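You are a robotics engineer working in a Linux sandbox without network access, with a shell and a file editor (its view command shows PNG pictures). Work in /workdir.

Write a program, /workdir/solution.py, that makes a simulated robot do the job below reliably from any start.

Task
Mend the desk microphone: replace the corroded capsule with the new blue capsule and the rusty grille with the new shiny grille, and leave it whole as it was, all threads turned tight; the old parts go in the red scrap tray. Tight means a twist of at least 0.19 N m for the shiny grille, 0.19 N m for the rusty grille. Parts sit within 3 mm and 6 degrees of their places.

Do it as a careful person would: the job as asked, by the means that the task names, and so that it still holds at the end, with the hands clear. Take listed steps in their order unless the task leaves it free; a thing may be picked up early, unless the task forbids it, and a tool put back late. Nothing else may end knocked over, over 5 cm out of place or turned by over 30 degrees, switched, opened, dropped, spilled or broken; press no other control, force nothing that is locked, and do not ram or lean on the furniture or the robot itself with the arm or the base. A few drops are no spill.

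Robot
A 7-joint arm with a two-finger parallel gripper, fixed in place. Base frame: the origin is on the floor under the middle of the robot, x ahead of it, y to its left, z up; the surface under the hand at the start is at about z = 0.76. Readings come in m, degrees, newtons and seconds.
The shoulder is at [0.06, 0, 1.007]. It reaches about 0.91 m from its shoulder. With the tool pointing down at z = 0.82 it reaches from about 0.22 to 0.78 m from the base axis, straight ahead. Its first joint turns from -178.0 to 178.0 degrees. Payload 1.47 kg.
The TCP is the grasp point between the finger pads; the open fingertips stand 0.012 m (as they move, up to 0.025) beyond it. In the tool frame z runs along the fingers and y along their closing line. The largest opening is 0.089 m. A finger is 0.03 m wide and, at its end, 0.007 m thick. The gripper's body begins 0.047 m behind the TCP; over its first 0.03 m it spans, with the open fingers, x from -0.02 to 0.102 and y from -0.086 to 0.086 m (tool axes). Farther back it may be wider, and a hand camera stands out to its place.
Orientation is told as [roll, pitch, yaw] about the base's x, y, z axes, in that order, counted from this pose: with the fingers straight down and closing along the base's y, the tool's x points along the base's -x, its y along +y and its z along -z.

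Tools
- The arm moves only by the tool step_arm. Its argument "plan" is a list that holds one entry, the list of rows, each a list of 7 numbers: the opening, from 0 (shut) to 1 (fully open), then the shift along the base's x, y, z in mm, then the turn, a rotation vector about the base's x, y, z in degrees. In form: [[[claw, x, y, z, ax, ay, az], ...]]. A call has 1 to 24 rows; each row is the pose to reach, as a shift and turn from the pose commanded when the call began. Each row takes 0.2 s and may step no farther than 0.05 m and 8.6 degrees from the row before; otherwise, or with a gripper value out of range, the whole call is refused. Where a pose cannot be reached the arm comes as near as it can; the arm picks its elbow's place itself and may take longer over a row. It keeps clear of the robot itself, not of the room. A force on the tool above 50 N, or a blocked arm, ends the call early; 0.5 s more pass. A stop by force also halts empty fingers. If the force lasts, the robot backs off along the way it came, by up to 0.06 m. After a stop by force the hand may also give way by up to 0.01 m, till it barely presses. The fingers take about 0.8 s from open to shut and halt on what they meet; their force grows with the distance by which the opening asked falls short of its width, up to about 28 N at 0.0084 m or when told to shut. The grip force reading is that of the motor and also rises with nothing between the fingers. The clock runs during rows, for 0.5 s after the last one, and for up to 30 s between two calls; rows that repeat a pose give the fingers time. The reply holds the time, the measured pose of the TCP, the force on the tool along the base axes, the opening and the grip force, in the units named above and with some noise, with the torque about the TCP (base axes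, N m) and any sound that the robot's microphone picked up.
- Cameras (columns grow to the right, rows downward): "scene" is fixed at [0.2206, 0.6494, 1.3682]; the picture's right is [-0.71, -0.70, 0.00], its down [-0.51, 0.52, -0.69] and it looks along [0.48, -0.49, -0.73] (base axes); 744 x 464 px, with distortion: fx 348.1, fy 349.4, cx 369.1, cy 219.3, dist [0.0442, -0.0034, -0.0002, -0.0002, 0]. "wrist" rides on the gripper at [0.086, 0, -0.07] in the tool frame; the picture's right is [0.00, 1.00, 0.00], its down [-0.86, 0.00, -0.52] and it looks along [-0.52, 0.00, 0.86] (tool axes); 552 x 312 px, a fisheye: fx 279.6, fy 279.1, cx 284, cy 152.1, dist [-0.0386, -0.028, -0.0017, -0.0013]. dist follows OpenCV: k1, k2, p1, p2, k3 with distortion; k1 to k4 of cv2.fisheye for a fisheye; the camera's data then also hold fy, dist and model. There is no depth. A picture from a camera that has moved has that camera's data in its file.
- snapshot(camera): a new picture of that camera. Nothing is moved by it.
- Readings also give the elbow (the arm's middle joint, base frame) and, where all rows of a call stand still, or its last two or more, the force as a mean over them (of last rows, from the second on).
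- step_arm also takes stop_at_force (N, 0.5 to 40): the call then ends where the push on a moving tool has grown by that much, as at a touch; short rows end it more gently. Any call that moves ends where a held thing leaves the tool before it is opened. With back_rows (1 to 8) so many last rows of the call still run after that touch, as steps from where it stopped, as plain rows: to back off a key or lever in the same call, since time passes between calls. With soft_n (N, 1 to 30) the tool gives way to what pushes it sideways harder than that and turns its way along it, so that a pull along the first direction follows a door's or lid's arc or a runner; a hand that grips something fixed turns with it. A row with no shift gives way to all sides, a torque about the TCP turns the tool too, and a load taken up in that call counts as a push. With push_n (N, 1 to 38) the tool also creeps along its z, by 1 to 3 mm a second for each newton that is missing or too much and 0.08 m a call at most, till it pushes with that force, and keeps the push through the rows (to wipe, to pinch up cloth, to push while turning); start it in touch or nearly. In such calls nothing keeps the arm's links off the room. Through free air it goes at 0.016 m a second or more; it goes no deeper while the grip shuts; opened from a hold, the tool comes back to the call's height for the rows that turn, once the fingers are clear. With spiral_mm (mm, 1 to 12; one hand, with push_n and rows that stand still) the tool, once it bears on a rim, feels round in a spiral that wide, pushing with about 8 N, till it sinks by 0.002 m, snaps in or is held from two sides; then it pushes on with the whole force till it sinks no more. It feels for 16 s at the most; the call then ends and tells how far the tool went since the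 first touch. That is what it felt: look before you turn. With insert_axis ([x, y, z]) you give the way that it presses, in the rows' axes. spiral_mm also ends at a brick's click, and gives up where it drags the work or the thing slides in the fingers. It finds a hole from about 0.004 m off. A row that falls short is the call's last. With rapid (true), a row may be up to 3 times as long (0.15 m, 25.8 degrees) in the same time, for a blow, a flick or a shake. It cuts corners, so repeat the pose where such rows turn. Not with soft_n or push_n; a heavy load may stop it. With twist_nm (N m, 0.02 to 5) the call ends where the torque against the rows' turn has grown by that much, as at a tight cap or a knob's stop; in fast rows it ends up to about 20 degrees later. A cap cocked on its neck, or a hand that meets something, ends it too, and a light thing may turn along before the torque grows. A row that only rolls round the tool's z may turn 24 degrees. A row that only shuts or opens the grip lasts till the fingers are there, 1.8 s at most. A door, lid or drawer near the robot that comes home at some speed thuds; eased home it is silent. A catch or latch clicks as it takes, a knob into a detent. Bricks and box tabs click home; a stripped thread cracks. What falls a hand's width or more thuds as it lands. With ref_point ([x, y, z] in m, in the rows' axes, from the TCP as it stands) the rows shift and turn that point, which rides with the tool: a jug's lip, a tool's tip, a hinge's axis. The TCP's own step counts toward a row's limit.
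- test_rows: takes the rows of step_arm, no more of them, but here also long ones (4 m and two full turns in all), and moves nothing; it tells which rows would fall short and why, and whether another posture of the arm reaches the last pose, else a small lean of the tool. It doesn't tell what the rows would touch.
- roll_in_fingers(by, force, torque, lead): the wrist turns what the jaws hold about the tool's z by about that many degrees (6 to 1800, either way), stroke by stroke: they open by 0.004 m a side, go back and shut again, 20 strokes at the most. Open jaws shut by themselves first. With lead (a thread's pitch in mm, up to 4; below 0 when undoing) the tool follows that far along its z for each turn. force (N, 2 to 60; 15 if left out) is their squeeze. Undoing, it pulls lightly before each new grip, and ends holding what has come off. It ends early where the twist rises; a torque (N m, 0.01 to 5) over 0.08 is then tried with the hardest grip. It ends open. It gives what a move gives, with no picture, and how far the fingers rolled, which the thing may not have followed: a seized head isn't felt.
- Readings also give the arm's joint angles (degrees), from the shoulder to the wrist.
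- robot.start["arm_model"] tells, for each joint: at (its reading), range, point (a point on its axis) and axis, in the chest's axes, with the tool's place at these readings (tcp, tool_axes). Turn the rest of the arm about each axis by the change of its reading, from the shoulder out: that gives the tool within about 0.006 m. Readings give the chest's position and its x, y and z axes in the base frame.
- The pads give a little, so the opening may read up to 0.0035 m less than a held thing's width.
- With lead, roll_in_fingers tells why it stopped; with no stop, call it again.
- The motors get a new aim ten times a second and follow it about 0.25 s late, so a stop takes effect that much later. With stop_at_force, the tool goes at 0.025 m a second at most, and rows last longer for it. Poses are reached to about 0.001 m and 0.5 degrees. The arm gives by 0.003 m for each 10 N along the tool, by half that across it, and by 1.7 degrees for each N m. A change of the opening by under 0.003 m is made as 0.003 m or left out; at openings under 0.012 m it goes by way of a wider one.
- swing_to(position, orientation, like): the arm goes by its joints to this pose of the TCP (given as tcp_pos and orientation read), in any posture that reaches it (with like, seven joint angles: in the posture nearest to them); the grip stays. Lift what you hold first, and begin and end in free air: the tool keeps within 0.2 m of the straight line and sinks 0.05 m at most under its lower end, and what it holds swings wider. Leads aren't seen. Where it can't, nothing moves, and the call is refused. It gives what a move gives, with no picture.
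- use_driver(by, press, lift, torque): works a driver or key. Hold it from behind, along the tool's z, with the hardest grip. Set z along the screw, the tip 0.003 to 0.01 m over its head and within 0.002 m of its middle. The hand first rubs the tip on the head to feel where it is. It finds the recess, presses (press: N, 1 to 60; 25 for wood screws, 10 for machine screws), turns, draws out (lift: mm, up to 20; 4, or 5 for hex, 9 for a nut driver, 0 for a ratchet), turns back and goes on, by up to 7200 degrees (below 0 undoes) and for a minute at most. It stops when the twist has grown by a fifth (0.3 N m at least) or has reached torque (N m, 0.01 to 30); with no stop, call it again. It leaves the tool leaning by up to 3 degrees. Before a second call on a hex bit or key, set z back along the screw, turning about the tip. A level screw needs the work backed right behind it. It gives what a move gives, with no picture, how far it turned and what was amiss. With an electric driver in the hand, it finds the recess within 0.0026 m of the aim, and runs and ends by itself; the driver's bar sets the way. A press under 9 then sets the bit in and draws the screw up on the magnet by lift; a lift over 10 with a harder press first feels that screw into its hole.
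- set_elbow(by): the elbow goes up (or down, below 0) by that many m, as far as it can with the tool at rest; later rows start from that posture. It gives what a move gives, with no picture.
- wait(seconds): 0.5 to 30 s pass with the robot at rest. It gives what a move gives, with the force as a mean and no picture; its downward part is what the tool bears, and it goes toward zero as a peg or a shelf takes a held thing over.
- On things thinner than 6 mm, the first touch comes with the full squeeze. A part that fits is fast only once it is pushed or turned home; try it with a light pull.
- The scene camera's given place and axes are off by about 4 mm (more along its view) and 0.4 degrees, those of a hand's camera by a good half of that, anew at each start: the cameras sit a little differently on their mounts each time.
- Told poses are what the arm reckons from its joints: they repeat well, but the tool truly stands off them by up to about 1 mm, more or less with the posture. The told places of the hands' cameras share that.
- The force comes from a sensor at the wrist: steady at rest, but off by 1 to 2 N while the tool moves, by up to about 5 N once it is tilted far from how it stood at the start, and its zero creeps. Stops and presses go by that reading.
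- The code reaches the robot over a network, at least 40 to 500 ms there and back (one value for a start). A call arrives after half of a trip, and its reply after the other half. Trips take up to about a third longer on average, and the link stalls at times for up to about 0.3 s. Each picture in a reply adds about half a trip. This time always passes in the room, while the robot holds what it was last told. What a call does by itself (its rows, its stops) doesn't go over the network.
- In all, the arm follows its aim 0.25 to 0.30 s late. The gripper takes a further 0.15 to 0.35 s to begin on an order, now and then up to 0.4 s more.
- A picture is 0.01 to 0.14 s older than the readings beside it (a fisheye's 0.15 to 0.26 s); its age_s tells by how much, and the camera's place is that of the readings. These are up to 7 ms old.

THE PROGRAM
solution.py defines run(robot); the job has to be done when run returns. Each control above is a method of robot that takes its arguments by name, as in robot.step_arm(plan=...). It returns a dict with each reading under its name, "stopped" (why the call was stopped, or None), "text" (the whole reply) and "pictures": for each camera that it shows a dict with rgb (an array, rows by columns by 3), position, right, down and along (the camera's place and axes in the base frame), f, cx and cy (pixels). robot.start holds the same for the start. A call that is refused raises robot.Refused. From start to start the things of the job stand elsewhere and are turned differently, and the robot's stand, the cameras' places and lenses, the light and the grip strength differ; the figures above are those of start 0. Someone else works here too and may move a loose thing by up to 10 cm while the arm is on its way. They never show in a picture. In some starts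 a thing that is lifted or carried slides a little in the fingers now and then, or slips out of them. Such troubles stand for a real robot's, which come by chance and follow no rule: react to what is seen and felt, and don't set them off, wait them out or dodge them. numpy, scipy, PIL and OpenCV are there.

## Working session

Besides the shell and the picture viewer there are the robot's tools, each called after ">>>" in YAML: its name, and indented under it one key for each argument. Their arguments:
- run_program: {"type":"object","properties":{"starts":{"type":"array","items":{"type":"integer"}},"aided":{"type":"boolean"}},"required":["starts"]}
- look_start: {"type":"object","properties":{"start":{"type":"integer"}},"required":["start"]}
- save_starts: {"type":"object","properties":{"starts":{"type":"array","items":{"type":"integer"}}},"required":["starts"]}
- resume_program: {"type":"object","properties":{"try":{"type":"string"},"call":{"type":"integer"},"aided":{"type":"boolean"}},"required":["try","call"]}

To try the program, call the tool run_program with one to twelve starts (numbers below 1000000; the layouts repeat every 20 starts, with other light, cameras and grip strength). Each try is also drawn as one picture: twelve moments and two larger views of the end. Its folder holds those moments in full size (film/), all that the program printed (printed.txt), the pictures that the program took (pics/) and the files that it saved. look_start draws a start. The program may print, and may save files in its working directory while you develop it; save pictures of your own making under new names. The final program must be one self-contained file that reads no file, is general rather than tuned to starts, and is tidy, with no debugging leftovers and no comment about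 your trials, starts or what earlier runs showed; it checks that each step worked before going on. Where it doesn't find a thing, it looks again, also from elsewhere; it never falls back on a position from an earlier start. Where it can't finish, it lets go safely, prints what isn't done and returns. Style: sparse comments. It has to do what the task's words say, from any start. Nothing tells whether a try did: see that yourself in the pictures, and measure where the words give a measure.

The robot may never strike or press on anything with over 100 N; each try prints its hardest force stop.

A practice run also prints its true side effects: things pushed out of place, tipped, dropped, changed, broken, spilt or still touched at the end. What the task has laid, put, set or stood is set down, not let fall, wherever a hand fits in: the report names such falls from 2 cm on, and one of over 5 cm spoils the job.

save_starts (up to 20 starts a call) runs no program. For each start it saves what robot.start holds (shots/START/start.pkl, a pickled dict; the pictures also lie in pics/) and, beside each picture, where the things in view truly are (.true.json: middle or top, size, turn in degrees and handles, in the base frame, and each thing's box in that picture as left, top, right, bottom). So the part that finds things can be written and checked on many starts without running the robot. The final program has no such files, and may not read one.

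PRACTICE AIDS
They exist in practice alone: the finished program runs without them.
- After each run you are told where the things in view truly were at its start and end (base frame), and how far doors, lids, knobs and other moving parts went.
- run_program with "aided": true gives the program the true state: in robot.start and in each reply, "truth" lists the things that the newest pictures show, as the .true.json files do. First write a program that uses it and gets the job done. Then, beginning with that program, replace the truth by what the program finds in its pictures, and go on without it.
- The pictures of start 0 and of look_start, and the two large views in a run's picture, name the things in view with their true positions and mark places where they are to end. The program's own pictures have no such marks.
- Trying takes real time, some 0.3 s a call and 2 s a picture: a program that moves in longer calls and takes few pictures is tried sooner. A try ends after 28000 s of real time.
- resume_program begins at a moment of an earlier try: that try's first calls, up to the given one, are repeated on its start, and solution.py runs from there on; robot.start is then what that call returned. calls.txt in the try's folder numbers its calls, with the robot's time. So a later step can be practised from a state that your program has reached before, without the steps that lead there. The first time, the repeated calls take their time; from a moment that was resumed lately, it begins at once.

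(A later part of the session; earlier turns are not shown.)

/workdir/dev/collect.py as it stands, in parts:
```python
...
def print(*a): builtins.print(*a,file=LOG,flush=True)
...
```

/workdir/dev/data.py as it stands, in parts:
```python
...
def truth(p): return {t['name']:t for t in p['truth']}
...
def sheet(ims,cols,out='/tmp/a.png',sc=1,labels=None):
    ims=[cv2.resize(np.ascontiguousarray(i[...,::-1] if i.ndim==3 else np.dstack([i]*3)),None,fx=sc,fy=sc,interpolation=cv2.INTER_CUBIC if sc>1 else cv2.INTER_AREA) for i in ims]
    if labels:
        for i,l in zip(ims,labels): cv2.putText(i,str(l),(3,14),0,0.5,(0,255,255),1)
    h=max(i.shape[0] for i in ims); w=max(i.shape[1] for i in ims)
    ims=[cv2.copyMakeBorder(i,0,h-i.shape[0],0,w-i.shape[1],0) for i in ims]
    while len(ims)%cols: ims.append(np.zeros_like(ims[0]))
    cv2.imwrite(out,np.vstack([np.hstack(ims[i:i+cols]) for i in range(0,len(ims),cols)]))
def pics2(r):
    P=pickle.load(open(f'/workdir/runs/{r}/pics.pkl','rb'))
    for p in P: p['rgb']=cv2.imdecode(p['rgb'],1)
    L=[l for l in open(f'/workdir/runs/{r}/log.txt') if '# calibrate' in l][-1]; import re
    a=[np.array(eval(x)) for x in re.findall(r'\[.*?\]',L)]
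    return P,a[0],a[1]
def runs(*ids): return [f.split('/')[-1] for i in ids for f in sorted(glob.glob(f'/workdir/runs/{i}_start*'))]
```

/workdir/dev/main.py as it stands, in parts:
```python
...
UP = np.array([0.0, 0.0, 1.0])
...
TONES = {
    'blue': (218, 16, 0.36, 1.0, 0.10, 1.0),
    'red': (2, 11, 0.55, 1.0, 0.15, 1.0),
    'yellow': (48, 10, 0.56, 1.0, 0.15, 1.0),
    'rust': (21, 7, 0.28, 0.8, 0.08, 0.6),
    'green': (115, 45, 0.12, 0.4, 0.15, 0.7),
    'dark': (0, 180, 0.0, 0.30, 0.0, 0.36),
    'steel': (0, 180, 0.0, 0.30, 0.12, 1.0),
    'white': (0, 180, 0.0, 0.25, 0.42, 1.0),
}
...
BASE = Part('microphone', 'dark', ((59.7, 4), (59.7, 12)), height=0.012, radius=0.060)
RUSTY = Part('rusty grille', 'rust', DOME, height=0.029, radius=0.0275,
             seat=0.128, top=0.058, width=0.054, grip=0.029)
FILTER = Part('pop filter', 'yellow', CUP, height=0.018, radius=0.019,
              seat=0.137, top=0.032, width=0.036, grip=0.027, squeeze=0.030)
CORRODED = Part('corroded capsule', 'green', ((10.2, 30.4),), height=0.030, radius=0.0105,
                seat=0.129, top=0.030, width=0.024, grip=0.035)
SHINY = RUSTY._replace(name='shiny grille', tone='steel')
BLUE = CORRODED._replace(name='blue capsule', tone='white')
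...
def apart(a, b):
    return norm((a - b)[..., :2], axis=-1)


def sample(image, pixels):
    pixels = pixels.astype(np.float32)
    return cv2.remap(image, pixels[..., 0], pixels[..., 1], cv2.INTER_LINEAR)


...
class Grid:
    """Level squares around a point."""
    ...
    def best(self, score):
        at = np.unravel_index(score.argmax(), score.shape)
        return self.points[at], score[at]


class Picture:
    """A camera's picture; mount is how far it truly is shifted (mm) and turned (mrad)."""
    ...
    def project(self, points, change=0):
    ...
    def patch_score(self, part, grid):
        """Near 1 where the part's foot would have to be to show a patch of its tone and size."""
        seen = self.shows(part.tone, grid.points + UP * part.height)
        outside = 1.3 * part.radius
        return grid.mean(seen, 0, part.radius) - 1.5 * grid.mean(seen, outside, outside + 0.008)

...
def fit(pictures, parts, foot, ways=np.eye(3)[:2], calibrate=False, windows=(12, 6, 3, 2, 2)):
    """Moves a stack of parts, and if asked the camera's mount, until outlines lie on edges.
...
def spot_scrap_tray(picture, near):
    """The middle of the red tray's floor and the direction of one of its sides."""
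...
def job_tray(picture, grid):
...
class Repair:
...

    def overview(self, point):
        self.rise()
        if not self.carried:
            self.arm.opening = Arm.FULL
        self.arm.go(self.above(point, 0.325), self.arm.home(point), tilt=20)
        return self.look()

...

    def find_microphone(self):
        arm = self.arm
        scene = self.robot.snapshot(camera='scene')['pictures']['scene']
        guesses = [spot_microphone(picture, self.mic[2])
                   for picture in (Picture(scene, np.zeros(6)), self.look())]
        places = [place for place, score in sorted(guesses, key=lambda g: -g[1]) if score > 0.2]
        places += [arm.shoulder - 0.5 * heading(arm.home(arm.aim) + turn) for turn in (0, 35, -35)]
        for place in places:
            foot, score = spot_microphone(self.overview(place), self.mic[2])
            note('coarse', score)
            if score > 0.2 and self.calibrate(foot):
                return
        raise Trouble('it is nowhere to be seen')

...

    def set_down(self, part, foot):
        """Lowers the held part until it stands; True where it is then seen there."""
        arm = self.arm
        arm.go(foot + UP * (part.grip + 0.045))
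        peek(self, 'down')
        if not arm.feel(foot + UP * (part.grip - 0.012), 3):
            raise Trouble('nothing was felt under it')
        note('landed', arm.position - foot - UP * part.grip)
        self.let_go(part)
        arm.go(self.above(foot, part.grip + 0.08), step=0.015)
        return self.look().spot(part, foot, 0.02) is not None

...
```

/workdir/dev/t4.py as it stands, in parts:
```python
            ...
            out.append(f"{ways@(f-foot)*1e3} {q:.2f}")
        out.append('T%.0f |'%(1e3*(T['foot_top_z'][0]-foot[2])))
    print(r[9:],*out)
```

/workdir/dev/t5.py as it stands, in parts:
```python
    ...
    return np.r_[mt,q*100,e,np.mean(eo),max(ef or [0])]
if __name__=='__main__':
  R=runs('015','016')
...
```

View /tmp/a.png

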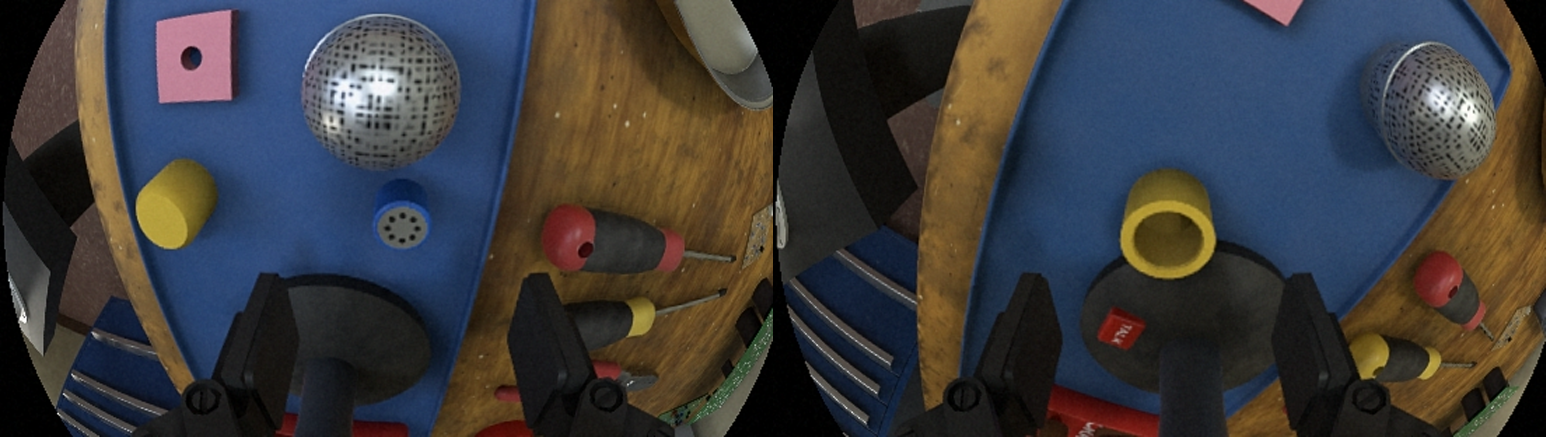

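```bash
cd /workdir/dev && cat > t6.py <<'E'
from data import *; from main import *; import main,collections
np.set_printoptions(precision=2,suppress=True,linewidth=200,floatmode='fixed')
S=collections.defaultdict(list)
for r in runs('015','016','017','018','019','020'):
    if r=='016_start30': continue
    P,m,mt=pics2(r)
    for p in P:
        kind=p['name'].split()[1].split('<')[0]
        if kind not in('fetch','overview','set_down') or 'find_micro' in p['name']: continue
        pic=Picture(p,mt)
        for part in (BLUE,FILTER,SHINY,RUSTY,CORRODED):
            t=truth(p).get(part.name)
            if not t or t['tilt']>3 or t['foot_top_z'][0]>.775: continue
            c=np.r_[t['centre'][:2],t['foot_top_z'][0]]
            if kind!='overview' and apart(c,p['tcp'])>.012: continue
            if kind=='overview' and p['width']<.08: continue
            g=Grid(c,.06); sc=(pic.patch_score(part,g)*(apart(g.points,c)<.012)).max()
            hsv=sample(pic.hsv,pic.project(g.points+UP*part.height))[apart(g.points,c)<part.radius*.85]
            S[part.name,kind].append((sc,r,np.percentile(hsv,[20,50,80],axis=0).T))
for k,v in sorted(S.items()):
    v.sort(key=lambda x:x[0]); seen=set(); print(k,len(v),'median %.2f'%v[len(v)//2][0])
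    for sc,r,h in v:
        if r in seen: continue
        seen.add(r); print('    %.2f'%sc,r,*h)
        if len(seen)==(3 if sc<.7 else 1) or len(seen)>=3 or sc>.8: break
E
OMP_NUM_THREADS=1 python t6.py
```

```text
('blue capsule', 'fetch') 62 median 0.78
    0.00 020_start2 [ 86.98  92.35 101.67] [0.05 0.05 0.06] [0.26 0.33 0.35]
    0.20 015_start23 [40.78 45.07 59.64] [0.07 0.09 0.10] [0.33 0.38 0.41]
    0.44 016_start23 [40.40 46.58 55.53] [0.06 0.06 0.07] [0.36 0.42 0.46]
('blue capsule', 'overview') 94 median 0.85
    0.61 019_start6 [191.17 196.93 207.20] [0.01 0.02 0.05] [0.96 0.99 0.99]
    0.68 020_start2 [176.23 197.51 211.40] [0.05 0.09 0.17] [0.45 0.47 0.50]
    0.73 019_start19 [205.11 214.12 222.85] [0.01 0.02 0.04] [0.95 0.98 0.99]
('blue capsule', 'set_down') 3 median 0.76
    0.01 020_start2 [ 87.30  95.13 122.79] [0.05 0.05 0.07] [0.26 0.32 0.35]
    0.76 019_start7 [161.25 170.21 185.70] [0.03 0.04 0.05] [0.61 0.74 0.81]
    0.82 020_start19 [198.61 201.97 206.74] [0.06 0.06 0.07] [0.66 0.83 0.89]
('corroded capsule', 'overview') 222 median 0.59
    0.08 019_start8 [41.29 44.99 62.05] [0.28 0.33 0.36] [0.11 0.11 0.21]
    0.44 015_start10 [62.31 78.59 90.40] [0.24 0.24 0.26] [0.29 0.31 0.32]
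    0.46 018_start40 [50.94 79.52 89.58] [0.26 0.27 0.30] [0.28 0.29 0.30]
('corroded capsule', 'set_down') 50 median 0.82
    0.72 015_start10 [89.01 93.38 95.80] [0.19 0.20 0.21] [0.33 0.38 0.40]
('pop filter', 'fetch') 54 median 0.94
    0.92 018_start40 [44.03 45.09 45.25] [0.72 0.73 0.74] [0.58 0.70 0.76]
('pop filter', 'overview') 149 median 0.85
    0.16 019_start6 [51.40 58.68 67.52] [0.16 0.23 0.52] [0.08 0.11 0.22]
    0.44 019_start19 [45.65 46.66 47.55] [0.21 0.49 0.64] [0.12 0.15 0.62]
    0.75 019_start8 [46.10 47.36 47.84] [0.66 0.70 0.74] [0.30 0.57 0.76]
('pop filter', 'set_down') 57 median 0.95
    0.94 015_start22 [49.35 50.06 50.31] [0.65 0.65 0.67] [0.69 0.87 0.90]
('rusty grille', 'fetch') 3 median 0.90
    0.89 019_start19 [17.36 18.87 20.60] [0.32 0.40 0.49] [0.27 0.31 0.34]
('rusty grille', 'overview') 252 median 0.94
    0.82 019_start7 [19.04 20.73 22.48] [0.39 0.46 0.53] [0.28 0.38 0.44]
('rusty grille', 'set_down') 54 median 0.94
    0.86 016_start34 [22.88 24.50 27.22] [0.43 0.51 0.59] [0.19 0.23 0.26]
('shiny grille', 'fetch') 43 median 0.96
    0.74 019_start3 [ 71.59 163.64 214.67] [0.04 0.07 0.11] [0.37 0.44 0.59]
('shiny grille', 'overview') 206 median 0.96
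    0.78 015_start21 [ 43.81  68.17 218.25] [0.03 0.07 0.14] [0.31 0.42 0.57]
('shiny grille', 'set_down') 2 median 0.95
    0.95 020_start19 [ 56.79 174.15 221.93] [0.03 0.06 0.11] [0.30 0.37 0.52]
```

```bash
cd /workdir/dev && cat > t7.py <<'E'
from data import *; from main import *; import main,collections,sys
from multiprocessing import Pool
V=[(.25,.42),(.25,.3),(.25,.22),(.2,.22),(.2,.15)]
def one(r):
    out=[]
    P,m,mt=pics2(r); n=0
    for p in P:
        kind=p['name'].split()[1].split('<')[0]
        if kind not in('fetch','overview') or 'find_micro' in p['name']: continue
        t=truth(p).get(BLUE.name); c=np.r_[t['centre'][:2],m[2]] if t and t['tilt']<3 and t['centre'][2]<.79 else None
        if kind=='fetch' and (c is None or apart(c,p['tcp'])>.012): continue
        if kind=='overview':
            n+=1
            if p['width']<.08 or n>4: continue
        pic=Picture(p,mt)
        if kind=='overview':
            g=Grid(m,.36); free=job_tray(pic,g)*(apart(g.points,m)>BASE.radius); s=spot_scrap_tray(pic,m)
            if s: free*=apart(g.points,s[0])>.06
            for part in(SHINY,FILTER):
                f,sc=g.best(pic.patch_score(part,g)*free)
                if sc>.65: free*=apart(g.points,f)>part.radius+.008
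        for v in V:
            TONES['white']=(0,180,0,v[0],v[1],1)
            if kind=='fetch':
                g=Grid(c,.06); f,sc=g.best(pic.patch_score(BLUE,g)*(apart(g.points,c)<.012)); f,_,q=fit([pic],[BLUE],f)
                out+=[(v,'close',sc,r),(v,'share',q,r),(v,'-err',-apart(f,c)*1e3,r)]
            else:
                sc=pic.patch_score(BLUE,g)*free; near=apart(g.points,c)<.015 if c is not None else np.zeros(sc.shape,bool)
                out.append((v,'-false',-(sc*~near).max(),r))
                if c is not None: out.append((v,'true',(sc*near).max(),r))
    return out
if __name__=='__main__':
    S=collections.defaultdict(list)
    with Pool(2) as pool:
        for o in pool.map(one,[r for r in runs('015','016','017','018','019','020') if r!='016_start30']):
            for v,k,x,r in o: S[v,k].append((round(float(x),2),r[1:3]+'/'+r[9:]))
    for k,v in sorted(S.items()): v.sort(); print(k,len(v),v[:3],'med',v[len(v)//2][0])
E
OMP_NUM_THREADS=1 python t7.py
```

```text
((0.2, 0.15), '-err') 62 [(-2.11, '15/21'), (-1.82, '16/23'), (-1.82, '18/47')] med -0.63
((0.2, 0.15), '-false') 185 [(-0.83, '15/23'), (-0.8, '15/23'), (-0.78, '16/23')] med -0.53
((0.2, 0.15), 'close') 62 [(0.73, '20/2'), (0.74, '20/2'), (0.74, '20/2')] med 0.82
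((0.2, 0.15), 'share') 62 [(0.8, '20/2'), (0.8, '20/2'), (0.82, '16/23')] med 1.0
((0.2, 0.15), 'true') 71 [(0.73, '20/19'), (0.74, '19/6'), (0.75, '17/30')] med 0.9
((0.2, 0.22), '-err') 62 [(-2.11, '15/21'), (-1.82, '16/23'), (-1.82, '18/47')] med -0.63
((0.2, 0.22), '-false') 185 [(-0.83, '15/23'), (-0.8, '15/23'), (-0.78, '16/23')] med -0.53
((0.2, 0.22), 'close') 62 [(0.66, '20/2'), (0.66, '20/2'), (0.66, '20/2')] med 0.82
((0.2, 0.22), 'share') 62 [(0.8, '20/2'), (0.8, '20/2'), (0.82, '16/23')] med 1.0
((0.2, 0.22), 'true') 71 [(0.73, '20/19'), (0.74, '19/6'), (0.75, '17/30')] med 0.9
((0.25, 0.22), '-err') 62 [(-2.12, '15/21'), (-1.81, '16/23'), (-1.81, '18/47')] med -0.66
((0.25, 0.22), '-false') 185 [(-0.8, '15/23'), (-0.8, '15/23'), (-0.78, '16/23')] med -0.5
((0.25, 0.22), 'close') 62 [(0.68, '20/2'), (0.69, '20/2'), (0.69, '20/2')] med 0.83
((0.25, 0.22), 'share') 62 [(0.78, '15/23'), (0.79, '20/2'), (0.83, '16/23')] med 1.0
((0.25, 0.22), 'true') 71 [(0.78, '18/43'), (0.78, '19/6'), (0.78, '19/6')] med 0.86
((0.25, 0.3), '-err') 62 [(-2.12, '15/21'), (-1.81, '16/23'), (-1.81, '18/47')] med -0.66
((0.25, 0.3), '-false') 185 [(-0.8, '15/23'), (-0.8, '15/23'), (-0.78, '16/23')] med -0.5
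((0.25, 0.3), 'close') 62 [(0.56, '20/2'), (0.57, '20/2'), (0.59, '20/2')] med 0.82
((0.25, 0.3), 'share') 62 [(0.78, '15/23'), (0.79, '20/2'), (0.83, '16/23')] med 1.0
((0.25, 0.3), 'true') 71 [(0.78, '18/43'), (0.78, '19/6'), (0.78, '19/6')] med 0.86
((0.25, 0.42), '-err') 62 [(-10.47, '20/2'), (-8.03, '20/2'), (-2.7, '20/2')] med -0.68
((0.25, 0.42), '-false') 185 [(-0.8, '15/23'), (-0.8, '15/23'), (-0.78, '16/23')] med -0.55
((0.25, 0.42), 'close') 62 [(0.0, '20/2'), (0.0, '20/2'), (0.0, '20/2')] med 0.81
((0.25, 0.42), 'share') 62 [(0.14, '20/2'), (0.23, '20/2'), (0.29, '20/2')] med 1.0
((0.25, 0.42), 'true') 71 [(0.78, '18/43'), (0.78, '19/6'), (0.78, '19/6')] med 0.86
```

```bash
cd /workdir/dev && sed -i "s/'white': (0, 180, 0.0, 0.25, 0.42, 1.0)/'white': (0, 180, 0.0, 0.25, 0.20, 1.0)/; s/'green': (115, 45, 0.12, 0.4, 0.15, 0.7)/'green': (112, 52, 0.10, 0.4, 0.12, 0.8)/" main.py && sed -i "s/^V=.*/V=[(.25,.2)]/; s/out.append((v,'-false',-(sc\*~near).max(),r))/out.append((v,'-false'+str(c is None),-(sc*~near).max(),r+':'+p['name'].split()[0]+str(t and t['centre'])))/; s/v\[:3\]/v[:6]/" t7.py && OMP_NUM_THREADS=1 python t7.py; cd ..; cat runs/01[6-9]*/log.txt runs/020*/log.txt | grep "# bears" | awk '{k=$3" "$5; v=$6; if(!(k in mn)||v<mn[k])mn[k]=v; if(v>mx[k])mx[k]=v; n[k]++; if((v>0.4)!=($5=="True"))b[k]++} END{for(k in n)print k,n[k],mn[k],mx[k],b[k]}'
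```

```text
((0.25, 0.2), '-err') 62 [(-2.12, '15/21'), (-1.81, '16/23'), (-1.81, '18/47'), (-1.49, '15/23'), (-1.49, '16/23'), (-1.47, '16/23')] med -0.66
((0.25, 0.2), '-falseFalse') 71 [(-0.8, '15/23:134[0.242, 0.561, 0.781]'), (-0.8, '15/23:140[0.242, 0.561, 0.781]'), (-0.78, '16/23:126[0.242, 0.561, 0.781]'), (-0.78, '16/23:139[0.242, 0.561, 0.781]'), (-0.77, '16/23:120[0.242, 0.561, 0.781]'), (-0.76, '16/23:132[0.242, 0.561, 0.781]')] med -0.5
((0.25, 0.2), '-falseTrue') 114 [(-0.55, '18/38:267[0.482, 0.411, 0.909]'), (-0.55, '19/8:145[0.06, 0.471, 0.777]'), (-0.53, '15/26:191[0.411, 0.412, 0.909]'), (-0.53, '18/38:155[0.482, 0.411, 0.909]'), (-0.53, '18/47:199[0.447, 0.376, 0.909]'), (-0.53, '20/19:220[0.376, 0.376, 0.909]')] med -0.49
((0.25, 0.2), 'close') 62 [(0.69, '20/2'), (0.7, '20/2'), (0.71, '20/2'), (0.71, '20/2'), (0.72, '20/2'), (0.72, '20/2')] med 0.83
((0.25, 0.2), 'share') 62 [(0.78, '15/23'), (0.79, '20/2'), (0.83, '16/23'), (0.83, '20/2'), (0.87, '20/2'), (0.88, '16/23')] med 1.0
((0.25, 0.2), 'true') 71 [(0.78, '18/43'), (0.78, '19/6'), (0.78, '19/6'), (0.79, '19/6'), (0.79, '19/6'), (0.79, '20/6')] med 0.86
pop True 50 0.0 1.0 9
rusty True 46 0.0 0.930899977684021 3
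corroded True 45 0.0 1.0 4
shiny False 32 0.004600000102072954 0.06239999830722809 
pop False 52 0.0 1.0 13
blue False 44 0.0 0.05660000070929527 
```

```bash
cd /workdir && cat > /tmp/q.py <<'E'
import sys; sys.path.insert(0,'/workdir/dev')
from data import *; from main import *
ims=[]
for r,n in(('015_start23','134'),('018_start23',None)):
    P,m,mt=pics2(r); p=[p for p in P if (p['name'].split()[0]==n or not n and 'search<fetch' in p['name'])][0]; pic=Picture(p,mt)
    g=Grid(m,.36); free=job_tray(pic,g)*(apart(g.points,m)>BASE.radius); s=spot_scrap_tray(pic,m)
    im=sample(p['rgb'],pic.project(g.points)); im[free==0]//=2
    for part in(SHINY,FILTER,BLUE,BLUE):
        f,sc=g.best(pic.patch_score(part,g)*free); print(part.name,f,sc)
        if sc>.65: free*=apart(g.points,f)>part.radius+.008; cv2.circle(im,tuple(int(x) for x in((f-g.points[0,0])/.002)[:2]),3,(0,255,0))
    ims+= [im]
sheet(ims,2,sc=2)
E
python /tmp/q.py; grep -h "# bears" runs/01[78]*/log.txt | awk '{v=$6; if(((v>0.8)!=($5=="True")) || (v>0.1 && $5=="False"))print}'
```

```text
shiny grille [0.3071 0.6241 0.7639] 0.98167425
pop filter [0.2811 0.5361 0.7639] 0.8679874
blue capsule [0.2391 0.5721 0.7639] 0.90279937
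blue capsule [0.4811 0.3441 0.7639] 0.679863
shiny grille [0.305  0.6143 0.7639] 0.98585385
pop filter [0.279  0.5003 0.7639] 0.86583096
blue capsule [0.241  0.5603 0.7639] 0.9103685
blue capsule [0.497  0.3463 0.7639] 0.67785496
```

View /tmp/a.png

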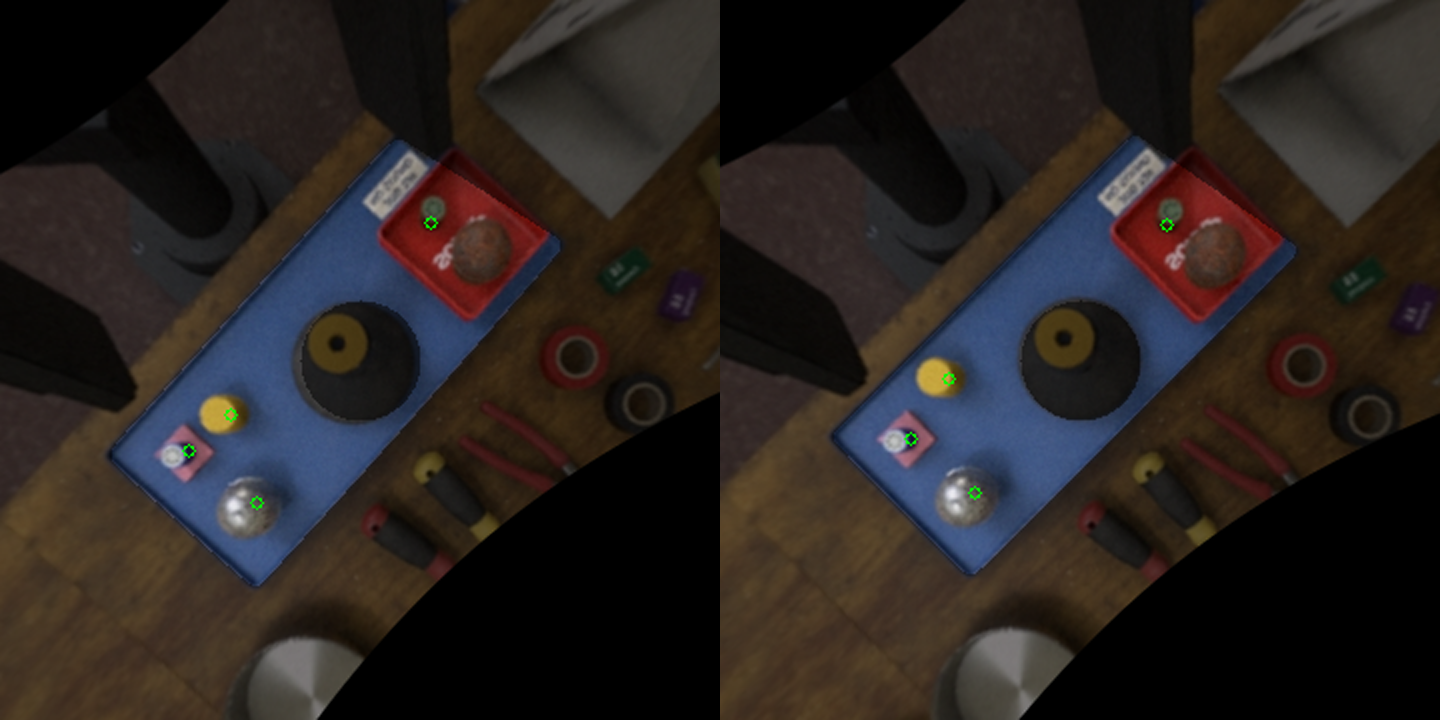

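```bash
cd /workdir/dev && cat > t8.py <<'E'
from data import *; from main import *; import main,collections,sys
from multiprocessing import Pool
def one(r):
    out=[]
    P,m,mt=pics2(r)
    for p in P:
        kind=p['name'].split()[1].split('<')[0]
        if kind not in('scrap','overview','park') or 'find_micro' in p['name']: continue
        t=truth(p).get('red scrap tray')
        s=spot_scrap_tray(Picture(p,mt),m)
        out.append((kind,-1 if s is None else apart(s[0],np.array(t['centre']))*1e3 if t else 0,r+':'+p['name'].split()[0]))
    return out
if __name__=='__main__':
    S=collections.defaultdict(list)
    with Pool(2) as pool:
        for o in pool.map(one,[r for r in runs('015','016','017','018','019','020') if r not in('016_start30','015_start23','016_start23')]):
            for k,x,r in o: S[k].append((round(float(x),1),r))
    for k,v in sorted(S.items()): v.sort(); n=[r for x,r in v if x<0]; print(k,len(v),'none',len(n),n[:14],'worst',v[-3:])
E
OMP_NUM_THREADS=1 python t8.py
```

```text
overview 255 none 1 ['020_start2:280'] worst [(4.7, '017_start30:278'), (10.8, '019_start8:147'), (10.8, '019_start8:159')]
park 113 none 54 ['015_start10:88', '015_start13:92', '015_start20:89', '015_start22:91', '015_start26:88', '016_start22:81', '016_start28:85', '016_start29:82', '016_start31:83', '016_start32:92', '016_start33:85', '016_start34:83', '016_start35:89', '016_start36:87'] worst [(3.5, '017_start30:80'), (3.6, '016_start29:80'), (3.7, '015_start25:88')]
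scrap 196 none 0 [] worst [(3.5, '017_start30:55'), (3.8, '017_start30:103'), (3.9, '016_start29:56')]
```

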